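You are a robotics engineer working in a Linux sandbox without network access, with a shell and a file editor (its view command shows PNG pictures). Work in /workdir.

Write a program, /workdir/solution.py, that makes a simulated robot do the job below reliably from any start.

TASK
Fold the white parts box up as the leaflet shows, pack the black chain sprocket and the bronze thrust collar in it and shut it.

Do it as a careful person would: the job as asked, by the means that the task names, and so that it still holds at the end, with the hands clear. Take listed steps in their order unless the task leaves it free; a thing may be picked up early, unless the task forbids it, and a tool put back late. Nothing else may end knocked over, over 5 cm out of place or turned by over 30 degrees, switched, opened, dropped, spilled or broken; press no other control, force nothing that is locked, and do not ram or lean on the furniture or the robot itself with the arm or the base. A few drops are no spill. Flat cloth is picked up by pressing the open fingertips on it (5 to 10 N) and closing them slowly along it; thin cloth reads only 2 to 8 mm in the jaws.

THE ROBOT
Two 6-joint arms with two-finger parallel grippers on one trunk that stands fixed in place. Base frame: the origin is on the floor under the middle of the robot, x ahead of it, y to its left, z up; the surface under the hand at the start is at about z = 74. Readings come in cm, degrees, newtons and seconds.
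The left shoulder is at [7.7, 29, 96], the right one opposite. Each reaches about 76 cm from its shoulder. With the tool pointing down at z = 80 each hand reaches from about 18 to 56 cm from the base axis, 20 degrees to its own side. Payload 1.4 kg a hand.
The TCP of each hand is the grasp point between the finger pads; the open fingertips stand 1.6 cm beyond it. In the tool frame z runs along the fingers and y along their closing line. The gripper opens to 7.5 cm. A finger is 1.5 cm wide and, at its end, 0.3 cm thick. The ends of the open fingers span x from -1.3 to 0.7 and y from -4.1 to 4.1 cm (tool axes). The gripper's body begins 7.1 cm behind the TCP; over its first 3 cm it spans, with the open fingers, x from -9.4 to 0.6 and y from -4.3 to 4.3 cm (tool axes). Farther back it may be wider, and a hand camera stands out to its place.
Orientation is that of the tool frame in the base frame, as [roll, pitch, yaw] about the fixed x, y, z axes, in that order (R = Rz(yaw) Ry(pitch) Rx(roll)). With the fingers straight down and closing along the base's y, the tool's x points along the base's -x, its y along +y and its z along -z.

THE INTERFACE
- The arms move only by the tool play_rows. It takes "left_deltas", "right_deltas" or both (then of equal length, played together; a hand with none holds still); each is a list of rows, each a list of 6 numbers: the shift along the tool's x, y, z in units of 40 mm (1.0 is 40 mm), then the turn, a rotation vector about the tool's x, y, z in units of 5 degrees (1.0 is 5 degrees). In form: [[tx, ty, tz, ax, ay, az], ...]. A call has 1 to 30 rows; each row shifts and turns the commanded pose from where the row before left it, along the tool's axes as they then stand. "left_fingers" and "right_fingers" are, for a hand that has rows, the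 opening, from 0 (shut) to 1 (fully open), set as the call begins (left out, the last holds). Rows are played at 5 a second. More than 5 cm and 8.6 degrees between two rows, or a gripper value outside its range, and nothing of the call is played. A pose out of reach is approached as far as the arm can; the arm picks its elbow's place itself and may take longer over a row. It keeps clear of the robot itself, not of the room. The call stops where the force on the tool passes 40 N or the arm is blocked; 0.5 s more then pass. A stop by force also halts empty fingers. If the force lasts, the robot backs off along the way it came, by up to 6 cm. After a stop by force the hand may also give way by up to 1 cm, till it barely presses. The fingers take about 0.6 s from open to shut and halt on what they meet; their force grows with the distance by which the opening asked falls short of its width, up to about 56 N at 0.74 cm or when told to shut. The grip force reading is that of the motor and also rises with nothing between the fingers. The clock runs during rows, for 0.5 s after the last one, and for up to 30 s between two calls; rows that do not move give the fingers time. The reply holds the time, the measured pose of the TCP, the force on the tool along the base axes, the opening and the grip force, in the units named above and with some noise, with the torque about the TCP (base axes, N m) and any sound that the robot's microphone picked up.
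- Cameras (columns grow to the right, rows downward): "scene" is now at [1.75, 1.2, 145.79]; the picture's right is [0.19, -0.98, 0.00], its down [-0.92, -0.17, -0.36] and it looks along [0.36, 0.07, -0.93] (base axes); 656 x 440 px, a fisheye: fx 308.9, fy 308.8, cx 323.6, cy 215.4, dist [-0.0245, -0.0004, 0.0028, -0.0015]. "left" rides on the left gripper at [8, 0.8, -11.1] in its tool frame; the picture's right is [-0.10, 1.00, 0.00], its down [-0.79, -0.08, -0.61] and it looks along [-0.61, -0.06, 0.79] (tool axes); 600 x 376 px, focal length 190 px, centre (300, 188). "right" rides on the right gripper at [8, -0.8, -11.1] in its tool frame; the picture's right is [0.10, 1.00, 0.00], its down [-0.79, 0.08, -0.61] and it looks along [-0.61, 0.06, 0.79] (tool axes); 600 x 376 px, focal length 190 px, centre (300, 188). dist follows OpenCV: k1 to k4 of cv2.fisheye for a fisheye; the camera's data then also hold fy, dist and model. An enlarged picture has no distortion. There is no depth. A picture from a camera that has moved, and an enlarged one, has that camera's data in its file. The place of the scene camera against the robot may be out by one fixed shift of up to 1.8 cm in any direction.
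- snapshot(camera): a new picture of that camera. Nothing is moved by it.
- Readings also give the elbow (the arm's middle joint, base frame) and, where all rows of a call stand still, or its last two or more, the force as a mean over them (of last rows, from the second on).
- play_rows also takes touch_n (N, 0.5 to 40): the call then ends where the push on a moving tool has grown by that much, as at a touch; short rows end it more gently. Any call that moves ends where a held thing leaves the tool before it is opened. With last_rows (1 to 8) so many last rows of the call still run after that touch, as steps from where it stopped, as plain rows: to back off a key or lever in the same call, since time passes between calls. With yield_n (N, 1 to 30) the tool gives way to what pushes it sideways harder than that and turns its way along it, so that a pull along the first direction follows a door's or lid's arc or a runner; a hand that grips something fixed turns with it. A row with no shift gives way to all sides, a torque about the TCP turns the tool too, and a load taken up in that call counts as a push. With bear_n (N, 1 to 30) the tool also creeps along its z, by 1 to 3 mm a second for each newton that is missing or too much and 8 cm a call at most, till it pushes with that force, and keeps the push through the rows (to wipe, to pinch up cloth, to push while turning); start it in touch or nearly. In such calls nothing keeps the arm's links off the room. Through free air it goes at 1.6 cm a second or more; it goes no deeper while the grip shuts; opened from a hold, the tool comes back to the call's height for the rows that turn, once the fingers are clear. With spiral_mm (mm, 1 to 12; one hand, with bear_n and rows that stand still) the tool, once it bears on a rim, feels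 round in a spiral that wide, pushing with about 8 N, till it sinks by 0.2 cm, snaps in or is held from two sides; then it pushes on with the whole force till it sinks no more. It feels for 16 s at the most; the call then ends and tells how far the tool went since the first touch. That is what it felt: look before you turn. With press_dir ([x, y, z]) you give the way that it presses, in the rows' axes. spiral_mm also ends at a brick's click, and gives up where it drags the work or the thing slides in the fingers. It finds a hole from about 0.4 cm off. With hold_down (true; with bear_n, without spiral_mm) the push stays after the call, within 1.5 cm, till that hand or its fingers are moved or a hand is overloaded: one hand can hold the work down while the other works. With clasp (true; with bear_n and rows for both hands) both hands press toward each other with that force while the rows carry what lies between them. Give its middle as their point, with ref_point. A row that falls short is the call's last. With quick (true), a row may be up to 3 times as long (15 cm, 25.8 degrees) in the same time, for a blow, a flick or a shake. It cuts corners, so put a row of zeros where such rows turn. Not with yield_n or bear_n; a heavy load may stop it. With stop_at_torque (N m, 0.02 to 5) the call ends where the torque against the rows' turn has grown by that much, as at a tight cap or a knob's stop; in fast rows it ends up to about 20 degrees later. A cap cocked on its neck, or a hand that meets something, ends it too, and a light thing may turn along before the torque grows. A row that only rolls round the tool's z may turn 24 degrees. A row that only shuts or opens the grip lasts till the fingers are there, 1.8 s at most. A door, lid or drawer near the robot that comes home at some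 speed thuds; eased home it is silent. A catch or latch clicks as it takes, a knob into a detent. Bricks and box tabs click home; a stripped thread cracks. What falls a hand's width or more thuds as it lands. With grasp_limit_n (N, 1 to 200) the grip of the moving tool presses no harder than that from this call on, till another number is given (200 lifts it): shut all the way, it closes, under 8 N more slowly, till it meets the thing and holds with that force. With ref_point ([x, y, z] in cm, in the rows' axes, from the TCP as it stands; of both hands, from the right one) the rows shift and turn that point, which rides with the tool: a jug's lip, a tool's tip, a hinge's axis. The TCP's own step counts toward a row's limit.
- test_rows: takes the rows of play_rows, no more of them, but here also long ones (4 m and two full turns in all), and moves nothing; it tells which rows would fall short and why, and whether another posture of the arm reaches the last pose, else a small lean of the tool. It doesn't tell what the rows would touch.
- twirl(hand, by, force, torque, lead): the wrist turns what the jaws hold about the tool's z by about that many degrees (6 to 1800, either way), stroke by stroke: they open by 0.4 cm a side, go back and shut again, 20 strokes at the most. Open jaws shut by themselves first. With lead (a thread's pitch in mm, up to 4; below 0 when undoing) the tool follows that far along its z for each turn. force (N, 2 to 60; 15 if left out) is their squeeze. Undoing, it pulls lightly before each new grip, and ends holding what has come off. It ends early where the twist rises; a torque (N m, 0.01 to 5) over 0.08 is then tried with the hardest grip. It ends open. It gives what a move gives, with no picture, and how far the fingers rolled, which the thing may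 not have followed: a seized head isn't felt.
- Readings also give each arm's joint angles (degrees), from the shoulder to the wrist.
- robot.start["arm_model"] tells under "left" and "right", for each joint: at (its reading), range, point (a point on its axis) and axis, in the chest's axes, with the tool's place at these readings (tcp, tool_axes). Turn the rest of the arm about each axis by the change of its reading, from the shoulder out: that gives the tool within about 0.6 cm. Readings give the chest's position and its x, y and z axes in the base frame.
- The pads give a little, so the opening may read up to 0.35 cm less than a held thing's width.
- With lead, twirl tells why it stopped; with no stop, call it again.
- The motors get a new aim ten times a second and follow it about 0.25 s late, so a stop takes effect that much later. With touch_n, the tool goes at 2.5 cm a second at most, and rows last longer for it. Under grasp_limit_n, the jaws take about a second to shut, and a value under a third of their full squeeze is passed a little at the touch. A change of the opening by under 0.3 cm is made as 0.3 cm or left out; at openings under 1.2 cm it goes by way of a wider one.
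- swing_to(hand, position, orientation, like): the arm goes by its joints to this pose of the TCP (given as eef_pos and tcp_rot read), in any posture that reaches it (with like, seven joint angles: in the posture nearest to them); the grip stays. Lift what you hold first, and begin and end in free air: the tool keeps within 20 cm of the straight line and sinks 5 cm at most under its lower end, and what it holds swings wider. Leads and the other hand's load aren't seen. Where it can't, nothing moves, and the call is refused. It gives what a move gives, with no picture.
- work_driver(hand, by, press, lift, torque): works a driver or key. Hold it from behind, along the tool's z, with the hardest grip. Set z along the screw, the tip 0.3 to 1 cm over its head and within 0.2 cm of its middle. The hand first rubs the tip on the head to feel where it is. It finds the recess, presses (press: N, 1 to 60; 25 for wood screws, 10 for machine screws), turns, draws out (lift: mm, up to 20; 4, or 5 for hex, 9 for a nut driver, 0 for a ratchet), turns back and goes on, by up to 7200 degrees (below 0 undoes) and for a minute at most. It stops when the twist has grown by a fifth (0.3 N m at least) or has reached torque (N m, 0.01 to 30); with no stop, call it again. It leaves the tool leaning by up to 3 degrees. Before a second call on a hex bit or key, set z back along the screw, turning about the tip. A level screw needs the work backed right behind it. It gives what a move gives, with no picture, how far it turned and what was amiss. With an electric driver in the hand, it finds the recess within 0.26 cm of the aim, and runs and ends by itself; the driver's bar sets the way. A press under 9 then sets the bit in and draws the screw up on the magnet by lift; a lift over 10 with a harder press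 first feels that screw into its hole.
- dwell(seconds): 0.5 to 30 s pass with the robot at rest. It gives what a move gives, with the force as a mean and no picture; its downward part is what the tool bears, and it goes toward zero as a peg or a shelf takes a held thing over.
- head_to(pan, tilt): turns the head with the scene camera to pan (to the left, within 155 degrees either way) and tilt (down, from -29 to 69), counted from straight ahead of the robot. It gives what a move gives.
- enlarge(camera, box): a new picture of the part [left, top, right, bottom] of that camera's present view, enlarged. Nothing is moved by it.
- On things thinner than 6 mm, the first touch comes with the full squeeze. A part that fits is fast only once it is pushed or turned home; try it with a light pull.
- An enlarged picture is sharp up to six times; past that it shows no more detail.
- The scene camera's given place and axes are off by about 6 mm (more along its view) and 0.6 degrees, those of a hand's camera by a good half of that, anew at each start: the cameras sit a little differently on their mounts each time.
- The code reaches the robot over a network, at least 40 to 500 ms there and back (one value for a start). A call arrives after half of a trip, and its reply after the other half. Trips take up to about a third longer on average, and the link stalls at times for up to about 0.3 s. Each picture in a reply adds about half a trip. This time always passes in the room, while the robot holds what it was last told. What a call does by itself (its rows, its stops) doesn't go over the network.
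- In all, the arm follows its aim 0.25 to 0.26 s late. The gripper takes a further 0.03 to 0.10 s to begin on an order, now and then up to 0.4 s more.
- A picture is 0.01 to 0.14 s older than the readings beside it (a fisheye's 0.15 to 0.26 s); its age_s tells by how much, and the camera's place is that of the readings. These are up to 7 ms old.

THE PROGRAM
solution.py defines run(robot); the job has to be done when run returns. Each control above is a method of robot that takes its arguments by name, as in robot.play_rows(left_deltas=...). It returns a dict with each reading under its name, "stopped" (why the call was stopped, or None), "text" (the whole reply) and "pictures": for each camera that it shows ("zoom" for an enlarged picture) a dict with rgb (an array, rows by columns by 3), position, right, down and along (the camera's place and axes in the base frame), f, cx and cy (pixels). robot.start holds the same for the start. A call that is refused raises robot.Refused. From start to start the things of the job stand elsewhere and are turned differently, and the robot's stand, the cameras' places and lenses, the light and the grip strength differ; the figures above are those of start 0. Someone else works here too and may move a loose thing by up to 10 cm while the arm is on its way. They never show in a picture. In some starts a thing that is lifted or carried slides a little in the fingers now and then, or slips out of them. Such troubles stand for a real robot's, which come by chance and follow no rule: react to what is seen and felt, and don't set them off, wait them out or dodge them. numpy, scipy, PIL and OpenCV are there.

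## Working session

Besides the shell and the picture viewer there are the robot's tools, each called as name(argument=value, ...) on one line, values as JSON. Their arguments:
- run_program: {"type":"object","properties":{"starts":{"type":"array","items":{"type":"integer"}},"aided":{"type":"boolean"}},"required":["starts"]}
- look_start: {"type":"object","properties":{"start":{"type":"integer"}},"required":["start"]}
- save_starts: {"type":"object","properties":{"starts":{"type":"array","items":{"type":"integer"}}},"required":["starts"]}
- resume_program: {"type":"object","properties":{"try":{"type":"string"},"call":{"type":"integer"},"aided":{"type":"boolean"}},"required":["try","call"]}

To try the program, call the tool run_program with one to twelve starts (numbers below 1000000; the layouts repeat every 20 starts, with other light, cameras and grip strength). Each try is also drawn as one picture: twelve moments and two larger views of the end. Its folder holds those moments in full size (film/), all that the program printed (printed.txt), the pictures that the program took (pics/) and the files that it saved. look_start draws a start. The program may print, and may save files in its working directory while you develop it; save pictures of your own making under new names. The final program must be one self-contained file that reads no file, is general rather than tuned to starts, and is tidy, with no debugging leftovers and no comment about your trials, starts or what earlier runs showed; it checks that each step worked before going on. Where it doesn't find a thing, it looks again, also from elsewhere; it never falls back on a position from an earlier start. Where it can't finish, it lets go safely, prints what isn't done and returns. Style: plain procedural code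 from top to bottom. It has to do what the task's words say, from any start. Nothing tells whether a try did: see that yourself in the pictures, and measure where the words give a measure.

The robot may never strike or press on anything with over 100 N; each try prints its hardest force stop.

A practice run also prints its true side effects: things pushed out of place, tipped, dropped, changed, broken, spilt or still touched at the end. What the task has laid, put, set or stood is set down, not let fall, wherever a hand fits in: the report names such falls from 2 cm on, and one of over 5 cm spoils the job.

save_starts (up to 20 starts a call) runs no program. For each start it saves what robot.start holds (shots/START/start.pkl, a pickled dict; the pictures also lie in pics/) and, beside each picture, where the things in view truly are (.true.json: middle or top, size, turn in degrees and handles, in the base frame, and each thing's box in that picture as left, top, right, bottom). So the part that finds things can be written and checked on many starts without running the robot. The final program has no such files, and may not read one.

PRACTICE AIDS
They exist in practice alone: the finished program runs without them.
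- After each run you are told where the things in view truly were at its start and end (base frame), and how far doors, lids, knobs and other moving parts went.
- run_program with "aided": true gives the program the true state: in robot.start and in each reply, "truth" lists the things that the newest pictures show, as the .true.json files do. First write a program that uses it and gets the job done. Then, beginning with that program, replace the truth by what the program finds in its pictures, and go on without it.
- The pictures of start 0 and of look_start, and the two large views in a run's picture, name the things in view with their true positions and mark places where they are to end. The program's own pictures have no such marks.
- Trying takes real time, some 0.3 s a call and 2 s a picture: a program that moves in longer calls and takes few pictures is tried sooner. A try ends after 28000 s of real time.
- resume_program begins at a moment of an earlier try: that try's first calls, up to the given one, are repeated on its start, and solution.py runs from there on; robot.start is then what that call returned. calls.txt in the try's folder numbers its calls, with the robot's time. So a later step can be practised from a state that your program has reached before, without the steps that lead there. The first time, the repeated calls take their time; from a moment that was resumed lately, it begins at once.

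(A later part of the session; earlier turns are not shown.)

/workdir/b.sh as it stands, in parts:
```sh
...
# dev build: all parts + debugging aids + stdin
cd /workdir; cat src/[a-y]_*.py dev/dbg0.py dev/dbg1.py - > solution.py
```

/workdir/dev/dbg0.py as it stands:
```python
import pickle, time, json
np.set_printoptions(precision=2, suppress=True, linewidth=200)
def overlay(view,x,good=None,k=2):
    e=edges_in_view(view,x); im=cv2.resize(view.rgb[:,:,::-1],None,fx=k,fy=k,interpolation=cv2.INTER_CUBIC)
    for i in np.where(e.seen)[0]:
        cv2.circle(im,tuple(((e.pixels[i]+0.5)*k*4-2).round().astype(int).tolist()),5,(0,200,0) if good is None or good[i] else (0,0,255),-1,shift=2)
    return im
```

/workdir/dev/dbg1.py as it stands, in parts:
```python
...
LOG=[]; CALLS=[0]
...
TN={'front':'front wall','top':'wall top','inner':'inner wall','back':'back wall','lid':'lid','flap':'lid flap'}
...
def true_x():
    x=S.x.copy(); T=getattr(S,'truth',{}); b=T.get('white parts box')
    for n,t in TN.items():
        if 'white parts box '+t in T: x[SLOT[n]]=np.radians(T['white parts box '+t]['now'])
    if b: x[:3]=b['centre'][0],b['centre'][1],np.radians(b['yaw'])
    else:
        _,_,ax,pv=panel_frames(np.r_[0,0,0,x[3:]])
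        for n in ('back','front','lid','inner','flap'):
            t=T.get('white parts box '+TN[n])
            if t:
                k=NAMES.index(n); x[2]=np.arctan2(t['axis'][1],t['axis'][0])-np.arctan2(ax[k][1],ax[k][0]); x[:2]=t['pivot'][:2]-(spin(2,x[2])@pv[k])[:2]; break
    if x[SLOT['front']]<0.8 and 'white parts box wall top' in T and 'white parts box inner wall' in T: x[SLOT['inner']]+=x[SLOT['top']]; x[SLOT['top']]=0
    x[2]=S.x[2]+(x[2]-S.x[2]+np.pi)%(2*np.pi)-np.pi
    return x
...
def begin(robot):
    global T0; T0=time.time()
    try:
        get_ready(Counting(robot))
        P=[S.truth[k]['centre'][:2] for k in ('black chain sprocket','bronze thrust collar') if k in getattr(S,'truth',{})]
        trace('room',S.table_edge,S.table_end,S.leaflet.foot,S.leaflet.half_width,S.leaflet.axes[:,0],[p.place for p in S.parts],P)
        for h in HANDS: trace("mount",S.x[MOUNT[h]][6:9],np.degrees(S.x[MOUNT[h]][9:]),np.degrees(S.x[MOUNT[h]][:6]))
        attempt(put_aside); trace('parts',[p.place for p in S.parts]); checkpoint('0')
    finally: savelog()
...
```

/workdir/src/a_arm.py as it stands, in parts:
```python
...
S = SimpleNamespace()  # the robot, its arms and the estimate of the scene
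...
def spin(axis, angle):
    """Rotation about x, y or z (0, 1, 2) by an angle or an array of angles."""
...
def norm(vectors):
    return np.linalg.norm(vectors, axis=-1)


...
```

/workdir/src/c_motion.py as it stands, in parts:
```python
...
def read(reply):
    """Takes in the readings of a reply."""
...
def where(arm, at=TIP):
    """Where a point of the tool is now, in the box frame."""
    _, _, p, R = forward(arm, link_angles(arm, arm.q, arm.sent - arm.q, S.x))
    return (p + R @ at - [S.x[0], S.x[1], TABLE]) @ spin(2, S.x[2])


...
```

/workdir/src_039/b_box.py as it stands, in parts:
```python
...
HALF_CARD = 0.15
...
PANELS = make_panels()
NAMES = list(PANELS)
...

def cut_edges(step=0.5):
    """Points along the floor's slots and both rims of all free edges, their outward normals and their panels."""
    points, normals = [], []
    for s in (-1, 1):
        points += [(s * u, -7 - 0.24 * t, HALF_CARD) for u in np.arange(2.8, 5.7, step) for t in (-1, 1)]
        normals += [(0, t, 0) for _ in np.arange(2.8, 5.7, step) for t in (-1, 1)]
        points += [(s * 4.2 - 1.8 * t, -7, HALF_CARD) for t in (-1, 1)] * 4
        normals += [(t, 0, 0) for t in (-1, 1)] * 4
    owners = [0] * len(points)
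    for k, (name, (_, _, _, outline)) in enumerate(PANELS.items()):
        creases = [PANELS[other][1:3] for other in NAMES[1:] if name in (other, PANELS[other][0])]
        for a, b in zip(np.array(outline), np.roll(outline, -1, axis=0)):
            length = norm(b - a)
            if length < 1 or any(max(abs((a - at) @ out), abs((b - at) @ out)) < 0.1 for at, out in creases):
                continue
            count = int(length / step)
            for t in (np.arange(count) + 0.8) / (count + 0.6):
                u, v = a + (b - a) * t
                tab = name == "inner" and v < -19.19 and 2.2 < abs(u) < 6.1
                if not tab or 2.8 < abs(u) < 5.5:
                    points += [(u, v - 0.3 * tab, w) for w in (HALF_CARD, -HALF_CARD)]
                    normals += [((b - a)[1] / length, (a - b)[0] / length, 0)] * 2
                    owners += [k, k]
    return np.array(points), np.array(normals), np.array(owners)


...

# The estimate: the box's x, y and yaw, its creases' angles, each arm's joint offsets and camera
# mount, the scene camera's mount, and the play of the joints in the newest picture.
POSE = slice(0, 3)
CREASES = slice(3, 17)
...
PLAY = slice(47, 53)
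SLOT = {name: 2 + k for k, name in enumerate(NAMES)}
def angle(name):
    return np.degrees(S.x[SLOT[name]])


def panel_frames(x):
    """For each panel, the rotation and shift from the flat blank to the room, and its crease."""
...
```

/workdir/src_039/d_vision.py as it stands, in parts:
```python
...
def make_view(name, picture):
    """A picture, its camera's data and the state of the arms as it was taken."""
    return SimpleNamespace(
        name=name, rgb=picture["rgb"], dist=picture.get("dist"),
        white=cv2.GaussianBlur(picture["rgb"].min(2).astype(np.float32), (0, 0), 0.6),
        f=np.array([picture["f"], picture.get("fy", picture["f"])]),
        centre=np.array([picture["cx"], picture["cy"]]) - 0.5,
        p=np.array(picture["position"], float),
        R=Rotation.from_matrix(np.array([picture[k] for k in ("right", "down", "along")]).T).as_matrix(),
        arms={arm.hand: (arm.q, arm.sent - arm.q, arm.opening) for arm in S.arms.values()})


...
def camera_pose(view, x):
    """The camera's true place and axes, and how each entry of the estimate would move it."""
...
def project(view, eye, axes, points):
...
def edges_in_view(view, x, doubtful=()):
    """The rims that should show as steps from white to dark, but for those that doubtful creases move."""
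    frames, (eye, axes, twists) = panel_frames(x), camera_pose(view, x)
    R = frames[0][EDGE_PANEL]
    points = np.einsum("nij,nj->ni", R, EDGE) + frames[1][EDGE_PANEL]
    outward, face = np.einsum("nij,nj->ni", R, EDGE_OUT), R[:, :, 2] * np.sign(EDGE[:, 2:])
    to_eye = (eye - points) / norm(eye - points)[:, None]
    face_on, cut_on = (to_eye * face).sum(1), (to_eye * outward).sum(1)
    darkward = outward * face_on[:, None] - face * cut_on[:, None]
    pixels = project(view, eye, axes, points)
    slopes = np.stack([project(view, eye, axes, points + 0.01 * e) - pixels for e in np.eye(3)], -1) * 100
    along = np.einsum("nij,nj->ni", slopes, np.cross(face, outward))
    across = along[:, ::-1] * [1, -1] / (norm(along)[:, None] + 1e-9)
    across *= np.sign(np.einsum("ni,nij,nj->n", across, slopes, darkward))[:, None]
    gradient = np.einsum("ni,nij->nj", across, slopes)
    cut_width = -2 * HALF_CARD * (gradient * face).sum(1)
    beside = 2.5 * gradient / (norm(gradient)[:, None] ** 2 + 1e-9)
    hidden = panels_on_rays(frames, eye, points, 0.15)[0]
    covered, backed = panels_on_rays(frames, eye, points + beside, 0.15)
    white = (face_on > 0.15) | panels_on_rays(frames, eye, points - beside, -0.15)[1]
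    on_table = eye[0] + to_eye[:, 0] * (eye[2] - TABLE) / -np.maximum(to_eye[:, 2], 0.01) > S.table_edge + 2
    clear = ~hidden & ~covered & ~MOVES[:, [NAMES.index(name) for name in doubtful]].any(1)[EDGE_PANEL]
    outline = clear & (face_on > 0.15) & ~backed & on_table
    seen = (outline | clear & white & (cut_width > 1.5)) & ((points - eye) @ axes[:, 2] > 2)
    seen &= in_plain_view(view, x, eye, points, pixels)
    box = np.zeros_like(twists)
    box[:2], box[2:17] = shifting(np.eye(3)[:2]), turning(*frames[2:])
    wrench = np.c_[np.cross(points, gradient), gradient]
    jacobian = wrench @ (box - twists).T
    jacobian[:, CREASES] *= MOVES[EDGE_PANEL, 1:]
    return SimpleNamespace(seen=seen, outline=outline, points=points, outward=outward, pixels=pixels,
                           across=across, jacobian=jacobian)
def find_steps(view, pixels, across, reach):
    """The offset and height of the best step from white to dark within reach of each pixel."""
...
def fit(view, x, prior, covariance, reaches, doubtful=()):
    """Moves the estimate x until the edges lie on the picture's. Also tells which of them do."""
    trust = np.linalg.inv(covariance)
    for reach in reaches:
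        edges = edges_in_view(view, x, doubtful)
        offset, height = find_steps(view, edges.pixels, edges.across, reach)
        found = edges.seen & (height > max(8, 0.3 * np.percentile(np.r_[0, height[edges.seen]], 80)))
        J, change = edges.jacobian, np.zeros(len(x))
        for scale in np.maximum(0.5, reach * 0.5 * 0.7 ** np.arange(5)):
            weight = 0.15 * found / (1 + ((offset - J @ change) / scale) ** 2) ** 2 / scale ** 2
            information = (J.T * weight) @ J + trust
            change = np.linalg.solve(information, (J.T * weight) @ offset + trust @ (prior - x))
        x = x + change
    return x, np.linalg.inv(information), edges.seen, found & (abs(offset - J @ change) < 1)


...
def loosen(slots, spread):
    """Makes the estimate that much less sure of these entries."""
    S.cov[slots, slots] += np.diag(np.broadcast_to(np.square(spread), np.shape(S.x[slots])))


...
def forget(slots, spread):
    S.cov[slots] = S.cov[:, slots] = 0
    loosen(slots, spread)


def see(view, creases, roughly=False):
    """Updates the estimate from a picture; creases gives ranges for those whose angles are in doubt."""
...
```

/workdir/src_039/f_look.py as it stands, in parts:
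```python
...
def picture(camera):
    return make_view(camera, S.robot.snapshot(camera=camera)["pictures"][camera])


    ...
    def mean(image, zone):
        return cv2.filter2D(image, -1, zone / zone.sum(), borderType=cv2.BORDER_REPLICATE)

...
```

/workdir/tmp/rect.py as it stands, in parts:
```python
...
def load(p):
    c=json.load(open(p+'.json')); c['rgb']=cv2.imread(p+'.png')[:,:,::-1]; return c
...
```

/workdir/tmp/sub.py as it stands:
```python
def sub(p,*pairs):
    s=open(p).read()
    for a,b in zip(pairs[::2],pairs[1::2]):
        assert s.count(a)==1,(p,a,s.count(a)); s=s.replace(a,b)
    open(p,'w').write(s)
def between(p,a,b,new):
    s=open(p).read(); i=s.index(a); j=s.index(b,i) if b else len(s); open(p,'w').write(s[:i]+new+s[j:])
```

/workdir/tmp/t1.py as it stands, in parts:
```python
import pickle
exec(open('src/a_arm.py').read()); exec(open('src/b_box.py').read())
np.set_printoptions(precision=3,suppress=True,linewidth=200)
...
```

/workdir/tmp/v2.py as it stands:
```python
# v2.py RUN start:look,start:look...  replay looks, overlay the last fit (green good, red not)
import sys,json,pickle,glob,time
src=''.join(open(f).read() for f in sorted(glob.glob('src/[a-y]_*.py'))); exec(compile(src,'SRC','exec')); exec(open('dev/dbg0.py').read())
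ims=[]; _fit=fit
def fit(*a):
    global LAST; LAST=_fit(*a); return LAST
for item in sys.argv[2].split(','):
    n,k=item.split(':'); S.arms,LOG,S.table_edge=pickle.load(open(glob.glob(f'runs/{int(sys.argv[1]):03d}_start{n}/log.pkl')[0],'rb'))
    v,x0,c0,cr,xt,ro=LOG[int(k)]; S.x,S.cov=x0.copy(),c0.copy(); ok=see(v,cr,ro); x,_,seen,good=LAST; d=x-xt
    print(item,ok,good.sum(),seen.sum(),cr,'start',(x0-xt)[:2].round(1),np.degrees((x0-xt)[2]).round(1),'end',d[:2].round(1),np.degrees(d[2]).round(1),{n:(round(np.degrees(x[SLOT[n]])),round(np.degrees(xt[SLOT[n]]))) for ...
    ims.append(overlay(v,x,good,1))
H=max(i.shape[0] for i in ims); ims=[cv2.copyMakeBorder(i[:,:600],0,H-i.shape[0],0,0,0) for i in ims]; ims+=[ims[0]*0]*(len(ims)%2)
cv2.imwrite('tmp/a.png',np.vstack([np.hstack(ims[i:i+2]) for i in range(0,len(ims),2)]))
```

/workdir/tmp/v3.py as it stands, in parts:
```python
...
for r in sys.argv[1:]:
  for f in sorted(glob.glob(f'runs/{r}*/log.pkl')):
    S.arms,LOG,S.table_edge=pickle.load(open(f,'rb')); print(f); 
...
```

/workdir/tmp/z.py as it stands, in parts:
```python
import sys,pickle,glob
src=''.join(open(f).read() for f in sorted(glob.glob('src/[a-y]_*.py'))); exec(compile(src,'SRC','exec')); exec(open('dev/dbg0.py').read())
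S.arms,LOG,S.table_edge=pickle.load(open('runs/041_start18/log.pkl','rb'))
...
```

View /workdir/tmp/a.png

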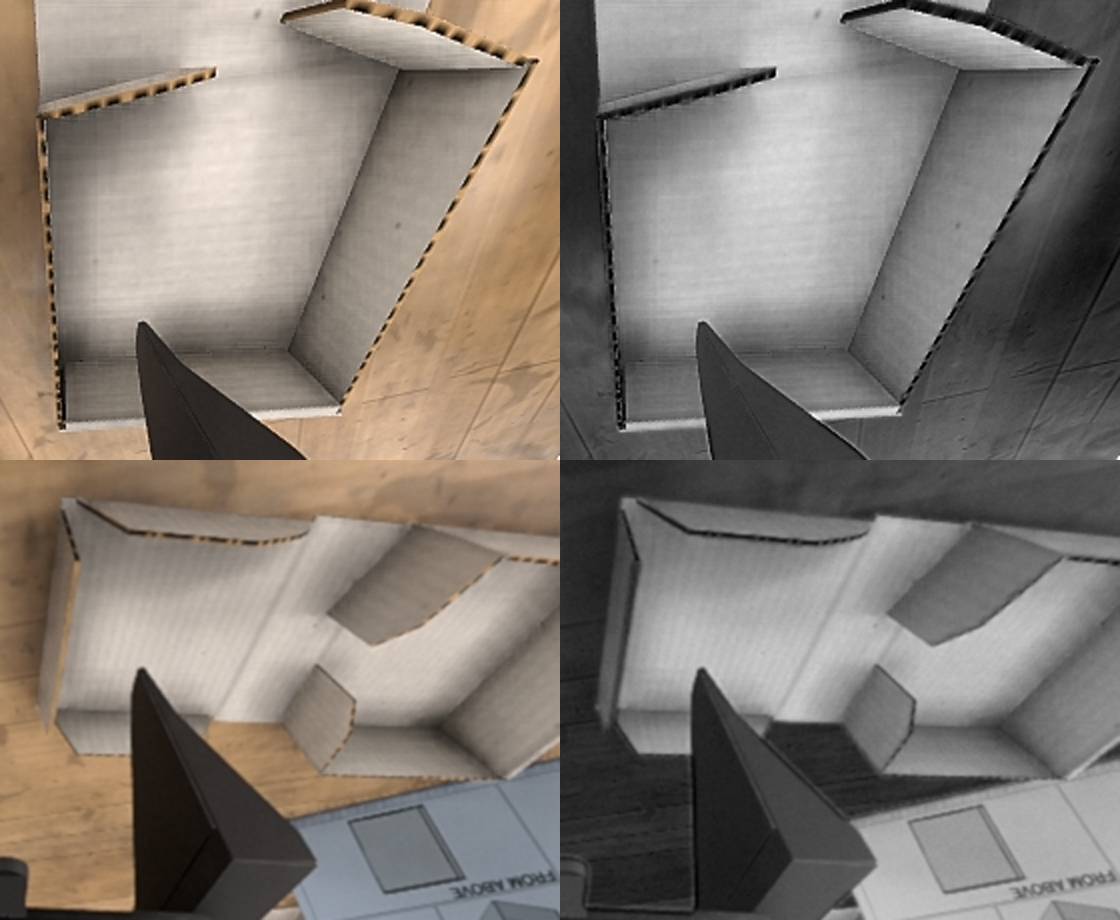

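```bash
cd /workdir; cp -r src src_041; cat > tmp/e.py <<'E'
exec(open('tmp/sub.py').read())
between('src/b_box.py','def cut_edges','# The estimate:','''def list_edges(step=0.5):
    """Points along the floor's slots, both rims of all cut edges and the creases; their normals and panels."""
    points, normals = [], []
    for s in (-1, 1):
        points += [(s * u, -7 - 0.24 * t, HALF_CARD) for u in np.arange(2.8, 5.7, step) for t in (-1, 1)]
        normals += [(0, t, 0) for _ in np.arange(2.8, 5.7, step) for t in (-1, 1)]
        points += [(s * 4.2 - 1.8 * t, -7, HALF_CARD) for t in (-1, 1)] * 4
        normals += [(t, 0, 0) for t in (-1, 1)] * 4
    owners = [0] * len(points)
    for k, (name, (_, _, _, outline)) in enumerate(PANELS.items()):
        creases = [PANELS[other][1:3] for other in NAMES[1:] if name in (other, PANELS[other][0])]
        for a, b in zip(np.array(outline), np.roll(outline, -1, axis=0)):
            length = norm(b - a)
            folded = any(max(abs((a - at) @ out), abs((b - at) @ out)) < 0.1 for at, out in creases)
            count = int(length / step / (1 + 0.5 * folded)) * (length > 1)
            for t in (np.arange(count) + 0.8) / (count + 0.6):
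                u, v = a + (b - a) * t
                tab = name == "inner" and v < -19.19 and 2.2 < abs(u) < 6.1
                if not tab or 2.8 < abs(u) < 5.5:
                    for w in (0,) if folded else (HALF_CARD, -HALF_CARD):
                        points.append((u, v - 0.3 * tab, w))
                        normals.append(((b - a)[1] / length, (a - b)[0] / length, 0))
                        owners.append(k)
    return np.array(points), np.array(normals), np.array(owners)


EDGE, EDGE_OUT, EDGE_PANEL = list_edges()
EDGE_FOLDED = EDGE[:, 2] == 0

''')
sub('src/d_vision.py','''    outward, face = np.einsum("nij,nj->ni", R, EDGE_OUT), R[:, :, 2] * np.sign(EDGE[:, 2:])
    to_eye = (eye - points) / norm(eye - points)[:, None]
''','''    outward, to_eye = np.einsum("nij,nj->ni", R, EDGE_OUT), (eye - points) / norm(eye - points)[:, None]
    face = R[:, :, 2] * np.sign(np.where(EDGE_FOLDED, (to_eye * R[:, :, 2]).sum(1), EDGE[:, 2]))[:, None]
''','''    pixels = project(view, eye, axes, points)
    slopes''','''    points += 1.1 * HALF_CARD * darkward * (EDGE_FOLDED / norm(darkward))[:, None]
    pixels = project(view, eye, axes, points)
    slopes''','(outline | clear & white & (cut_width > 1.5))','(outline | clear & white & (cut_width > 1.5) & ~EDGE_FOLDED)',
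'''    return SimpleNamespace(
        name=name''','''    red, green, blue = np.moveaxis(picture["rgb"].astype(np.float32), 2, 0)
    return SimpleNamespace(
        name=name''','picture["rgb"].min(2).astype(np.float32)','np.maximum(np.minimum(green, blue) - 0.5 * red, 0)')
E
python3 tmp/e.py
cat > tmp/v4.py <<'E'
# v4.py A [code] : replay all logged looks with white=min(g,b)-A*r ; summary
import sys,json,pickle,glob,time
src=''.join(open(f).read() for f in sorted(glob.glob('src/[a-y]_*.py')))
if len(sys.argv)>3: src=eval(sys.argv[3])
exec(compile(src,'SRC','exec')); exec(open('dev/dbg0.py').read())
short=lambda n: n if isinstance(n,str) else n[0][0]+''.join('-+'[k>0] for k in n[1:])
A=float(sys.argv[1]); SH=[]; ER=[]; PE=[]; bad=[]; T=time.time()
for r in sys.argv[2].split(','):
  for f in sorted(glob.glob(f'runs/{r}*/log.pkl')):
    S.arms,LOG,S.table_edge=pickle.load(open(f,'rb'))
    for k,(v,x0,c0,cr,xt,ro) in enumerate(LOG):
        if abs((x0-xt)[2])>.2 or '041' in f and k>52: continue
        c=v.rgb.astype(np.float32); v.white=cv2.GaussianBlur(np.maximum(c[...,1:].min(2)-A*c[...,0],0) if A else c.min(2),(0,0),0.6)
        cr={n:((0,118) if n not in('back','lid') and n[0]!='ear' else b) for n,b in cr.items()}
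        S.x,S.cov=x0.copy(),c0.copy(); ok=see(v,cr,ro); second=not ok
        if second: loosen(POSE,[1.2,1.2,.06]); ok=see(v,cr,ro)
        d=S.x-xt; d[SLOT['top']]=d[SLOT['inner']]=0
        if ok: SH.append(S.share); ER+=[abs(np.degrees(d[SLOT[n]])) for n in cr]; PE.append(np.r_[d[:2],np.degrees(d[2])])
        if not ok or second or abs(d[CREASES]).max()>.07: bad.append(f"{f[6:8]}:{f.split('start')[1][:-8]}:{k}{v.name[0]} {'2nd ' if second and ok else ''}"+(str({short(n):(round(angle(n)),round(np.degrees(xt[SLOT[n]]))) for n in NAMES[1:] if abs(d[SLOT[n]])>.07}) if ok else 'FAIL'))
print(A,'n',len(SH),'share',np.percentile(SH,[0,3,10,50]),'crease err',np.percentile(ER,[50,90,97]),'pose sd',np.std(PE,0),f'{time.time()-T:.0f}s'); print(len(bad),'; '.join(bad).replace("'",''))
E
(python3 tmp/v4.py 0 039,041 > tmp/o1 & python3 tmp/v4.py 0.5 039,041 > tmp/o2; wait); cat tmp/o1 tmp/o2
```

```text
0.0 n 371 share [0.68 0.7  0.74 0.89] crease err [0.6  5.24 8.67] pose sd [0.66 0.24 0.41] 492s
88 39:0:39s {e-+: (84, 74), e++: (80, 64)}; 39:0:43l 2nd {e-+: (75, 70)}; 39:0:44l {e-+: (75, 70)}; 39:0:45l {e-+: (74, 70)}; 39:0:46l {e-+: (74, 70)}; 39:0:47l {e-+: (74, 70)}; 39:0:48l {e-+: (74, 70)}; 39:0:49l {e-+: (74, 70)}; 39:0:53l {w-: (34, 29)}; 39:0:67l {back: (0, 5), lid: (5, -3)}; 39:0:68l {back: (2, 7), lid: (5, -2)}; 39:0:69s {back: (0, 9), lid: (7, -2)}; 39:0:73l {back: (4, 10), lid: (6, -2)}; 39:0:74l {back: (3, 11), lid: (9, -2)}; 39:0:75s {back: (3, 11), lid: (12, -1)}; 39:0:77l {back: (6, 11), lid: (6, -1)}; 39:0:78l {back: (6, 12), lid: (7, -1)}; 39:0:79l FAIL; 39:0:80l FAIL; 39:18:36r {e-+: (84, 68)}; 39:18:43l FAIL; 39:18:55l 2nd {}; 39:18:59l FAIL; 39:18:61l FAIL; 39:18:69r {back: (0, 6), lid: (7, -2)}; 39:18:70r FAIL; 39:18:73r {back: (4, 11), lid: (8, -2)}; 39:18:74r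 {back: (5, 11), lid: (7, -2)}; 39:18:75r FAIL; 39:18:76r FAIL; 39:4:44l FAIL; 39:4:45l 2nd {front: (90, 54)}; 39:4:49s FAIL; 39:4:50l FAIL; 39:4:55s FAIL; 39:4:68l {flap: (68, 72)}; 39:4:88l FAIL; 39:4:89l FAIL; 39:4:90l FAIL; 39:4:91l FAIL; 39:4:92r FAIL; 39:4:93r FAIL; 39:4:94l 2nd {s+: (88, 78), e+-: (87, 78)}; 39:4:95l {s+: (88, 78), e+-: (87, 78)}; 39:4:104l {e+-: (78, 84)}; 39:4:105l {e+-: (78, 84)}; 39:4:106l {flap: (94, 98)}; 39:4:108l FAIL; 39:4:109l FAIL; 39:8:46r FAIL; 39:8:47r FAIL; 39:8:54l 2nd {}; 39:8:68s {w-: (79, 86)}; 39:8:78r FAIL; 39:8:79r FAIL; 39:8:81l FAIL; 39:8:82l FAIL; 39:8:83r 2nd {}; 39:8:88s FAIL; 39:8:92s FAIL; 39:8:96l FAIL; 39:8:97l FAIL; 41:18:2r {e++: (84, 70)}; 41:18:19r FAIL; 41:18:21l FAIL; 41:18:22l FAIL; 41:18:23l FAIL; 41:18:27s FAIL; 41:18:29s FAIL; 41:18:30r FAIL; 41:18:31r FAIL; 41:18:32r FAIL; 41:18:33r FAIL; 41:18:35r 2nd {front: (94, 90)}; 41:18:36r {front: (95, 90)}; 41:18:37r FAIL; 41:18:38r FAIL; 41:18:39r FAIL; 41:18:40s FAIL; 41:18:41r FAIL; 41:18:42r FAIL; 41:18:43r FAIL; 41:18:44r FAIL; 41:18:45r 2nd {}; 41:18:47r {front: (94, 90)}; 41:18:48r {front: (94, 90)}; 41:18:50l FAIL; 41:18:51l {back: (-16, 0)}
0.5 n 393 share [0.68 0.72 0.76 0.92] crease err [0.68 5.55 8.91] pose sd [0.64 0.24 0.4 ] 487s
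71 39:0:39s {e-+: (84, 74), e++: (80, 64)}; 39:0:43l 2nd {e-+: (75, 70)}; 39:0:44l {e-+: (75, 70)}; 39:0:45l {e-+: (74, 70)}; 39:0:46l {e-+: (74, 70)}; 39:0:47l {e-+: (74, 70)}; 39:0:48l {e-+: (74, 70)}; 39:0:49l {e-+: (74, 70)}; 39:0:67l {back: (0, 5), lid: (6, -3), w-: (86, 90)}; 39:0:68l {back: (2, 7), lid: (5, -2)}; 39:0:69s {back: (1, 9), lid: (7, -2)}; 39:0:73l {back: (1, 10), lid: (8, -2)}; 39:0:74l {back: (3, 11), lid: (9, -2)}; 39:0:75s {back: (2, 11), lid: (11, -1)}; 39:0:77l {back: (5, 11), lid: (9, -1)}; 39:0:78l {back: (6, 12), lid: (7, -1)}; 39:0:79l FAIL; 39:0:80l FAIL; 39:18:36r {e-+: (84, 68)}; 39:18:43l 2nd {front: (90, 52)}; 39:18:55l 2nd {}; 39:18:59l FAIL; 39:18:69r {back: (0, 6), lid: (7, -2)}; 39:18:70r {back: (2, 8), lid: (7, -2)}; 39:18:73r {back: (5, 11), lid: (7, -2)}; 39:18:74r {back: (5, 11), lid: (7, -2)}; 39:18:75r FAIL; 39:18:76r FAIL; 39:4:44l FAIL; 39:4:45l 2nd {front: (90, 54)}; 39:4:49s {front: (49, 54)}; 39:4:50l FAIL; 39:4:88l FAIL; 39:4:89l FAIL; 39:4:92r FAIL; 39:4:93r FAIL; 39:4:94l 2nd {s+: (88, 78), e+-: (87, 78)}; 39:4:95l {s+: (88, 78), e+-: (87, 78)}; 39:4:104l {e+-: (78, 84)}; 39:4:105l {e+-: (78, 84)}; 39:4:108l FAIL; 39:4:109l FAIL; 39:8:46r FAIL; 39:8:47r FAIL; 39:8:51l {w+: (4, 0)}; 39:8:54l 2nd {}; 39:8:68s {w-: (82, 86)}; 39:8:78r FAIL; 39:8:79r FAIL; 39:8:81l FAIL; 39:8:82l FAIL; 39:8:83r FAIL; 39:8:84r 2nd {}; 39:8:92s FAIL; 39:8:96l 2nd {back: (16, 0), lid: (8, 0)}; 39:8:97l 2nd {back: (15, 0), lid: (8, 0)}; 41:18:2r {e++: (84, 70)}; 41:18:6r FAIL; 41:18:21l FAIL; 41:18:22l FAIL; 41:18:30r FAIL; 41:18:31r FAIL; 41:18:35r 2nd {front: (94, 90)}; 41:18:36r {front: (95, 90)}; 41:18:37r {front: (95, 90)}; 41:18:39r {front: (94, 90)}; 41:18:40s FAIL; 41:18:45r 2nd {}; 41:18:47r {front: (94, 90)}; 41:18:48r {front: (94, 90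)}; 41:18:50l {back: (-17, 0)}
```

```bash
cd /workdir; cat > tmp/e.py <<'E'
exec(open('tmp/sub.py').read())
sub('tmp/v2.py','v,x0,c0,cr,xt,ro=LOG[int(k)];','v,x0,c0,cr,xt,ro=LOG[int(k)]; v.white=make_view(v.name,dict(rgb=v.rgb,f=1,cx=0,cy=0,position=v.p,right=v.R[:,0],down=v.R[:,1],along=v.R[:,2])).white;',
"ims.append(overlay(v,x,good,1))","im=overlay(v,x,good,2); c=np.median(edges_in_view(v,x).pixels[seen],0)*2; a,b=np.clip(c-[300,200],0,np.array(im.shape[1::-1])-[600,400]).astype(int); ims.append(im[b:b+400,a:a+600])")
E
python3 tmp/e.py; export OMP_NUM_THREADS=1; time python3 tmp/v2.py 41 18:6,18:21,18:30,18:36
```

```text
18:6 False 109 161 {('wing', -1): (0, np.float64(113.99999999999999))} start [0.2 0.2] 0.4 end [0.1 0.2] -0.1 {}
18:21 False 91 144 {} start [0.3 0.3] 0.5 end [0.3 0.2] 0.5 {}
18:30 False 74 169 {} start [-0.1 -0. ] 0.2 end [-0.   0.1] -0.1 {}
18:36 True 212 300 {'back': (0, 30)} start [-0.5 -0.3] 0.4 end [ 0.2 -0.2] 0.1 {'front': (95, 90)}
real	0m2.211s
user	0m1.963s
sys	0m0.240s
```

View /workdir/tmp/a.png

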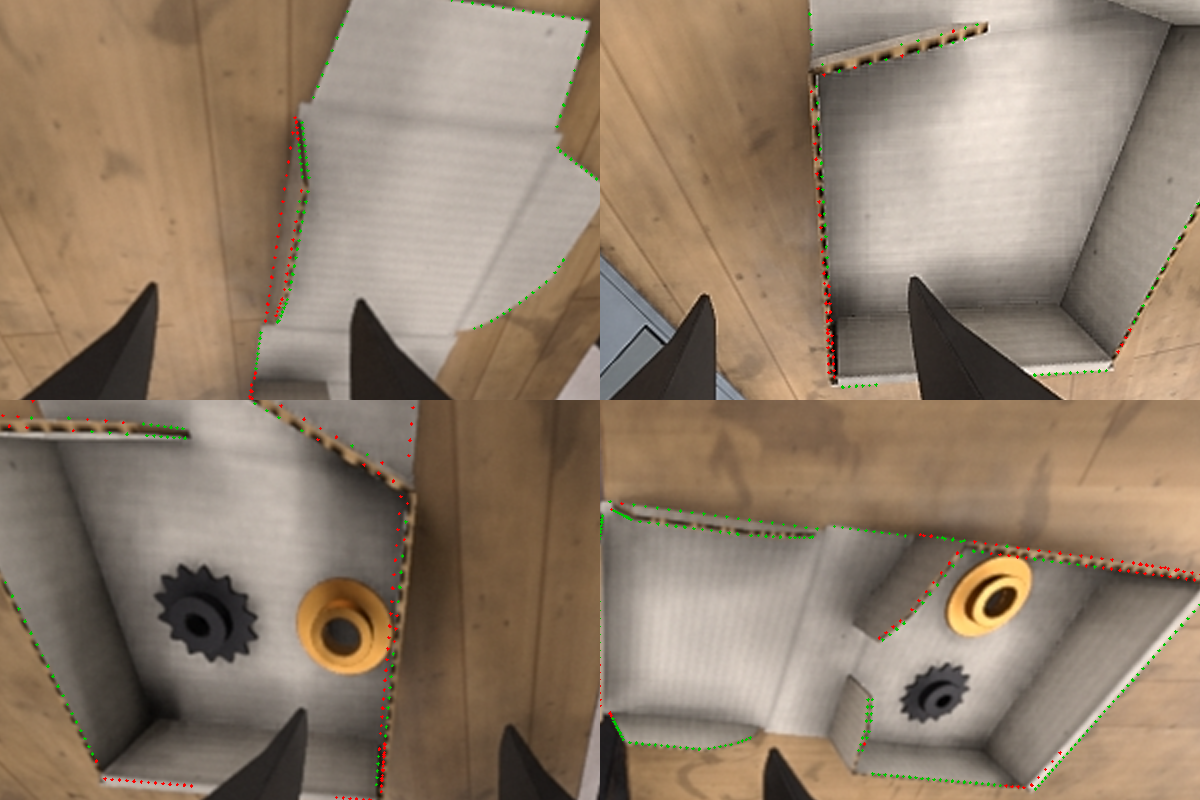

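```bash
cd /workdir; export OMP_NUM_THREADS=1; cat > tmp/z.py <<'E'
import sys,pickle,glob
src=''.join(open(f).read() for f in sorted(glob.glob('src/[a-y]_*.py'))); exec(compile(src,'SRC','exec')); exec(open('dev/dbg0.py').read())
S.arms,LOG,S.table_edge=pickle.load(open('runs/041_start18/log.pkl','rb'))
out=[]
for k in (30,36):
    v,x0,c0,cr,xt,ro=LOG[k]; v.white=make_view(v.name,dict(rgb=v.rgb,f=1,cx=0,cy=0,position=v.p,right=v.R[:,0],down=v.R[:,1],along=v.R[:,2])).white
    S.x,S.cov=x0.copy(),c0.copy(); S.x[3:17]=xt[3:17]; S.x[SLOT['front']]=np.pi/2; S.x[SLOT['top']]=np.radians(80); S.x[SLOT['inner']]=np.radians(100); S.x[PLAY]=0
    forget(CREASES,0.01); forget(PLAY,0.005); forget(POSE,[1,1,.05])
    x,cov,seen,good=fit(v,S.x,S.x,S.cov,(9,5,3,2,2)); print(good.sum(),seen.sum(),(x-xt)[:3],np.degrees(x[PLAY]),np.degrees(xt[3:17]))
    im=overlay(v,x,good,5); e=edges_in_view(v,x); c=np.median(e.pixels[seen],0)*5
    a,b=((550,880),(1950,380))[k==36][:2] if 0 else np.clip(c-[[600,150],[300,450]][k==36],0,None).astype(int); out.append(im[b:b+650,a:a+1100])
cv2.imwrite('tmp/a.png',np.vstack(out))
E
python3 tmp/z.py
```

```text
98 139 [-0.12  0.44 -0.  ] [-0.02  0.09  0.05 -0.01  0.04 -0.  ] [89.6  80.2  98.9   0.   -0.   95.26 90.7  90.96 89.6  83.6  89.4  92.4  89.6  70.3 ]
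168 304 [ 0.23 -0.23 -0.  ] [ 0.02 -0.17 -0.09  0.1  -0.07 -0.03] [89.6 80.2 98.9  0.  -0.  94.8 90.7 90.  89.6 83.6 88.6 92.4 89.7 70.7]
```

View /workdir/tmp/a.png

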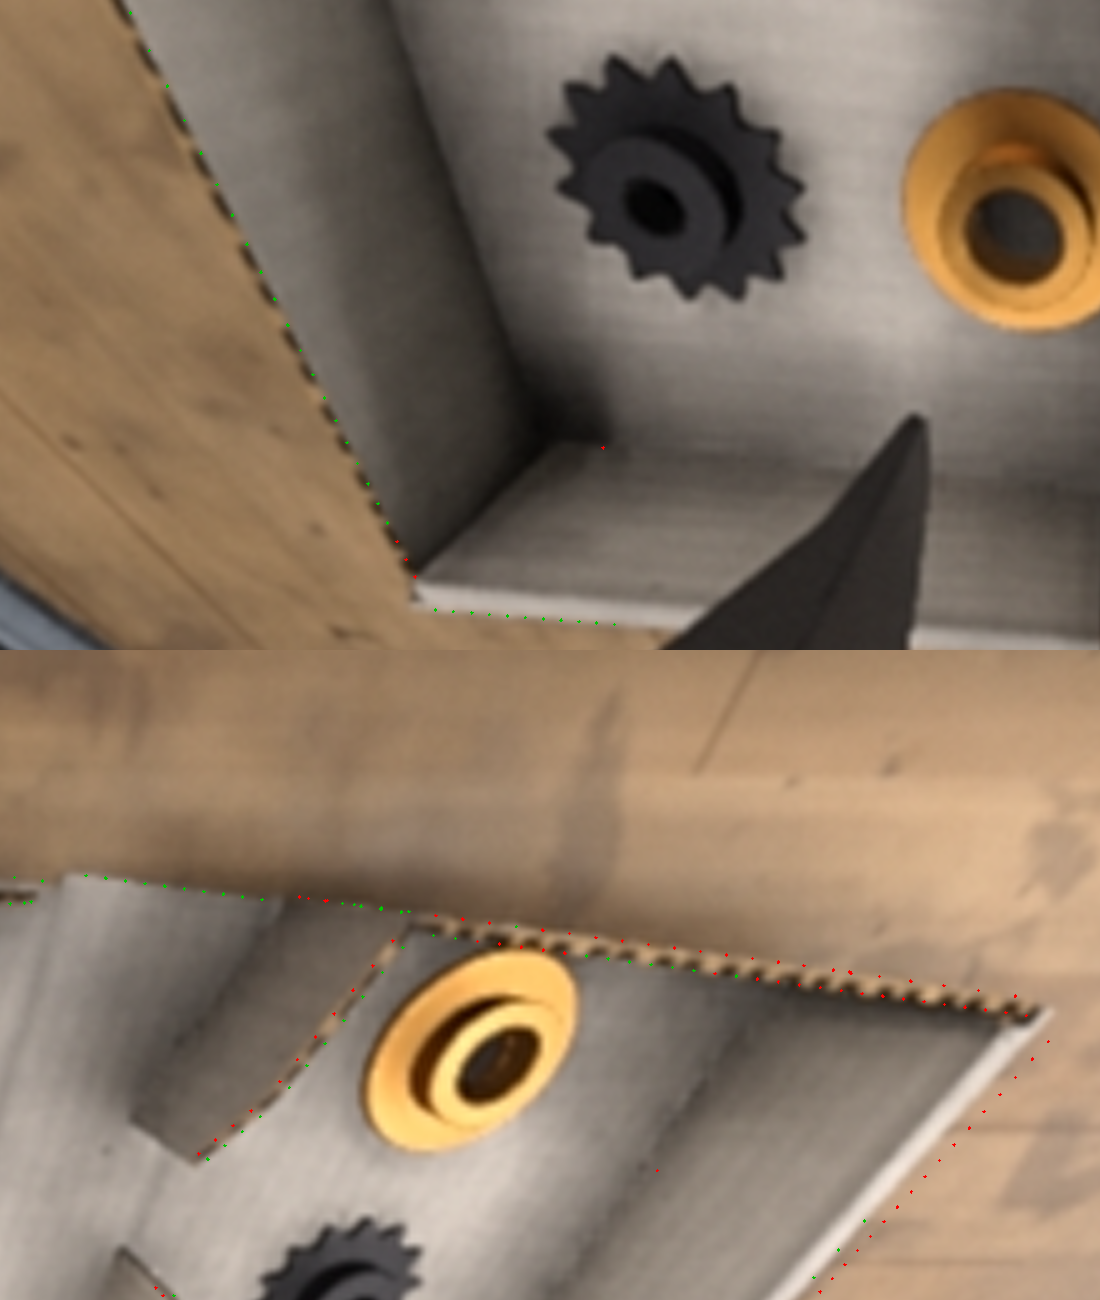

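```bash
cd /workdir; export OMP_NUM_THREADS=1; cat > tmp/z.py <<'E'
import sys,pickle,glob
src=''.join(open(f).read() for f in sorted(glob.glob('src/[a-y]_*.py'))); exec(compile(src,'SRC','exec')); exec(open('dev/dbg0.py').read()); exec(open('dev/dbg1.py').read())
keep,_=pickle.load(open('runs/041_start18/ck_12.pkl','rb')); vars(S).update(keep); x=true_x()
for n,t in S.truth.items():
    if n in('white parts box','white parts box wall top','bronze thrust collar','black chain sprocket'): print({k:v for k,v in t.items() if k!='name'})
tu,sh,ax,pv=panel_frames(x)
for n,t in TN.items():
    T=S.truth.get('white parts box '+t)
    if T:
        k=NAMES.index(n); d=np.array(T['pivot'])-pv[k]; d-=d@ax[k]*ax[k]; print(short(n),T['now'],(d@spin(2,x[2])),T.get('range'),T.get('size'),((np.array(T.get('centre',T.get('middle',[0,0,0])))-[*x[:2],74])@spin(2,x[2])))
E
python3 tmp/z.py
```

```text
{'centre': [37.6, -8.7, 74.1], 'size': [15.3, 15.3, 0.3], 'yaw': 174.0, 'tilt': 0, 'foot_top_z': [74.0, 74.3]}
{'centre': [40.1, -9.2, 75.1], 'size': [5.4, 5.4, 1.6], 'yaw': 129.0, 'tilt': 0, 'foot_top_z': [74.3, 75.9]}
{'centre': [32.8, -8.7, 75.1], 'size': [5.2, 5.2, 1.6], 'yaw': 50.0, 'tilt': 0, 'foot_top_z': [74.3, 75.9]}
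{'centre': [38.3, -1.4, 79.7], 'moves': 'turns', 'axis': [1.0, -0.1, 0.0], 'pivot': [38.4, -1.0, 79.6], 'now': 80.2, 'shut_open': [90.0, 0.0]}
front 89.6 [ 0.   -0.09 -0.05] None None [ 0.01 -7.74  2.9 ]
top 80.2 [ 0.   -0.05 -0.09] None None [ 0.07 -7.33  5.7 ]
inner 98.9 [ 0.    0.01 -0.  ] None None [ 0.04 -7.03  3.  ]
back 0.0 [-0.   -0.02 -0.05] None None [-0.09 10.45  0.1 ]
lid -0.0 [-0.    0.01 -0.05] None None [-0.22 20.29  0.1 ]
flap 94.9 [-0.   -0.07 -0.05] None None [-0.25 27.22  2.4 ]
s- 90.7 [ 0.02 -0.   -0.05] None None [-7.63 -0.1   2.9 ]
w- 90.0 [-0.14 -0.   -0.05] None None [-7.39 20.54  2.3 ]
e-+ 83.6 [-0.08 -0.12  0.  ] None None [-4.81  7.54  2.9 ]
s+ 89.3 [-0.01 -0.   -0.05] None None [ 7.64 -0.    2.9 ]
w+ 92.4 [-0.21  0.   -0.05] None None [ 6.88 20.63  2.3 ]
e++ 70.3 [-0.11 -0.02  0.  ] None None [4.85 8.35 2.9 ]
```

```bash
cd /workdir; export OMP_NUM_THREADS=1; cat > tmp/v5.py <<'E'
# v5.py 'expr for white' : share for right and wrong fits (true creases)
import sys,json,pickle,glob,time
src=''.join(open(f).read() for f in sorted(glob.glob('src/[a-y]_*.py')))
if len(sys.argv)>2: src=eval(sys.argv[2])
exec(compile(src,'SRC','exec')); exec(open('dev/dbg0.py').read())
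rng=np.random.default_rng(0); G={0:[],1:[]}; W=[]; T=time.time(); E=[]
for f,ks in [('041_start18',range(2,50,2)),('039_start0',range(10,38,3)),('039_start4',range(10,38,3)),('039_start8',range(10,38,3))]:
    S.arms,LOG,S.table_edge=pickle.load(open(f'runs/{f}/log.pkl','rb'))
    for k in ks:
        v,x0,c0,cr,xt,ro=LOG[k]
        r,g,b=np.moveaxis(v.rgb.astype(np.float32),2,0); v.white=cv2.GaussianBlur(eval(sys.argv[1]),(0,0),0.6)
        for wrong in (0,1,1):
            S.x,S.cov=x0.copy(),c0.copy(); S.x[3:17]=xt[3:17]; S.x[PLAY]=0; forget(PLAY,np.radians([.1,.1,.1,.25,.25,.25])); forget(CREASES,.02); loosen(POSE,[.7,.7,.03])
            if wrong: a=rng.uniform(0,6.3); S.x[:3]+=np.r_[np.array([np.cos(a),np.sin(a)])*rng.uniform(1,4),rng.normal()*.05]
            x,cov,seen,good=fit(v,S.x,S.x,S.cov,(9,5,3,3,2)); s=good.sum()/max(seen.sum(),1); d=(x-xt)[:3]
            if not wrong: ref=x; G[int('041' in f)].append(s); E.append(np.r_[d[:2],np.degrees(abs(d[CREASES if 0 else 2]))])
            elif norm((x-ref)[:2])>.7: W.append(s)
print(sys.argv[1],'\n pre',np.percentile(G[0],[0,10,50]),'post',np.percentile(G[1],[0,10,50]),'wrong',len(W),np.sort(W)[-6:],np.std(E,0),f'{time.time()-T:.0f}s')
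E
(python3 tmp/v5.py 'np.minimum(np.minimum(g,b),r)' > tmp/o1; python3 tmp/v5.py '40*np.log(np.maximum(np.minimum(g,b)-.5*r,0)+25)' >>tmp/o1 )& (python3 tmp/v5.py 'np.maximum(np.minimum(g,b)-.5*r,0)' > tmp/o2;  python3 tmp/v5.py '60*np.log(np.maximum(np.minimum(g,b)-.35*r,0)+20)' >>tmp/o2); wait; cat tmp/o1 tmp/o2
```

```text
np.minimum(np.minimum(g,b),r) 
 pre [0.78 0.87 0.97] post [0.15 0.56 0.68] wrong 94 [0.46 0.46 0.5  0.59 0.62 0.72] [0.84 1.23 0.58] 33s
40*np.log(np.maximum(np.minimum(g,b)-.5*r,0)+25) 
 pre [0.75 0.79 0.88] post [0.05 0.58 0.69] wrong 92 [0.47 0.52 0.56 0.61 0.61 0.63] [0.82 1.05 0.41] 31s
np.maximum(np.minimum(g,b)-.5*r,0) 
 pre [0.78 0.9  0.98] post [0.09 0.61 0.74] wrong 92 [0.52 0.54 0.57 0.6  0.62 0.72] [0.84 1.23 0.54] 34s
60*np.log(np.maximum(np.minimum(g,b)-.35*r,0)+20) 
 pre [0.75 0.85 0.93] post [0.08 0.56 0.7 ] wrong 93 [0.5  0.53 0.53 0.62 0.62 0.7 ] [0.83 1.19 0.5 ] 30s
```

```bash
cd /workdir; export OMP_NUM_THREADS=1; cat > tmp/z.py <<'E'
import sys,json,pickle,glob,time,collections
src=''.join(open(f).read() for f in sorted(glob.glob('src/[a-y]_*.py'))).replace("found = edges.seen &","found = ~EDGE_FOLDED & edges.seen &")
exec(compile(src,'SRC','exec')); exec(open('dev/dbg0.py').read()); R=collections.defaultdict(list); N=collections.defaultdict(list)
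for f,ks in [('041_start18',range(2,50)),('039_start0',range(10,38,2)),('039_start4',range(10,38,2))]:
    S.arms,LOG,S.table_edge=pickle.load(open(f'runs/{f}/log.pkl','rb'))
    for k in ks:
        v,x0,c0,cr,xt,ro=LOG[k]
        if v.name=='scene': continue
        r,g,b=np.moveaxis(v.rgb.astype(np.float32),2,0); v.white=cv2.GaussianBlur(np.maximum(np.minimum(g,b)-.5*r,0),(0,0),0.6)
        S.x,S.cov=x0.copy(),c0.copy(); S.x[3:17]=xt[3:17]; S.x[PLAY]=0; forget(PLAY,np.radians([.1,.1,.1,.25,.25,.25])); forget(CREASES,.003); loosen(POSE,[.7,.7,.03])
        x,cov,seen,good=fit(v,S.x,S.x,S.cov,(9,5,3,3,2)); e=edges_in_view(v,x); off,h=find_steps(v,e.pixels,e.across,5); sc=norm(e.points-camera_pose(v,x)[0])/190
        for j,n in enumerate(NAMES):
            for fo in (0,1):
                m=e.seen&(EDGE_PANEL==j)&(EDGE_FOLDED==fo); n0=n if isinstance(n,str) else n[0]
                if m.sum()>4 and '041' in f or fo and m.sum()>4: R[n0,fo].append(np.median((off*sc)[m])); N[n0,fo].append([np.median(h[m])/np.percentile(h[e.seen],80),(abs(off[m])<1).mean()])
for k in sorted(R): print(k,len(R[k]),np.percentile(R[k],[20,50,80]),np.median(N[k],0))
E
python3 tmp/z.py
```

```text
('back', 0) 42 [-0.02  0.    0.02] [0.87 1.  ]
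('ear', 0) 65 [-0.05 -0.    0.03] [0.58 0.89]
('ear', 1) 46 [-0.62 -0.22 -0.03] [0.33 0.08]
('flap', 0) 26 [-0.03 -0.01  0.  ] [0.95 1.  ]
('flap', 1) 1 [-0.08 -0.08 -0.08] [0.39 0.94]
('floor', 1) 33 [-0.57 -0.15  0.02] [0.36 0.67]
('front', 0) 6 [-0.62 -0.49 -0.35] [0.29 0.  ]
('front', 1) 31 [-0.58 -0.16 -0.07] [0.99 0.55]
('inner', 1) 15 [-0.08  0.    0.08] [1.14 1.  ]
('lid', 1) 17 [-0.19 -0.15 -0.12] [0.64 0.5 ]
('side', 0) 66 [-0.12 -0.02  0.  ] [0.77 0.79]
('side', 1) 21 [-0.54 -0.22 -0.19] [0.45 0.29]
('top', 1) 31 [-0.59 -0.15 -0.06] [1.01 0.17]
('wing', 0) 55 [-0.02 -0.01  0.01] [0.85 1.  ]
```

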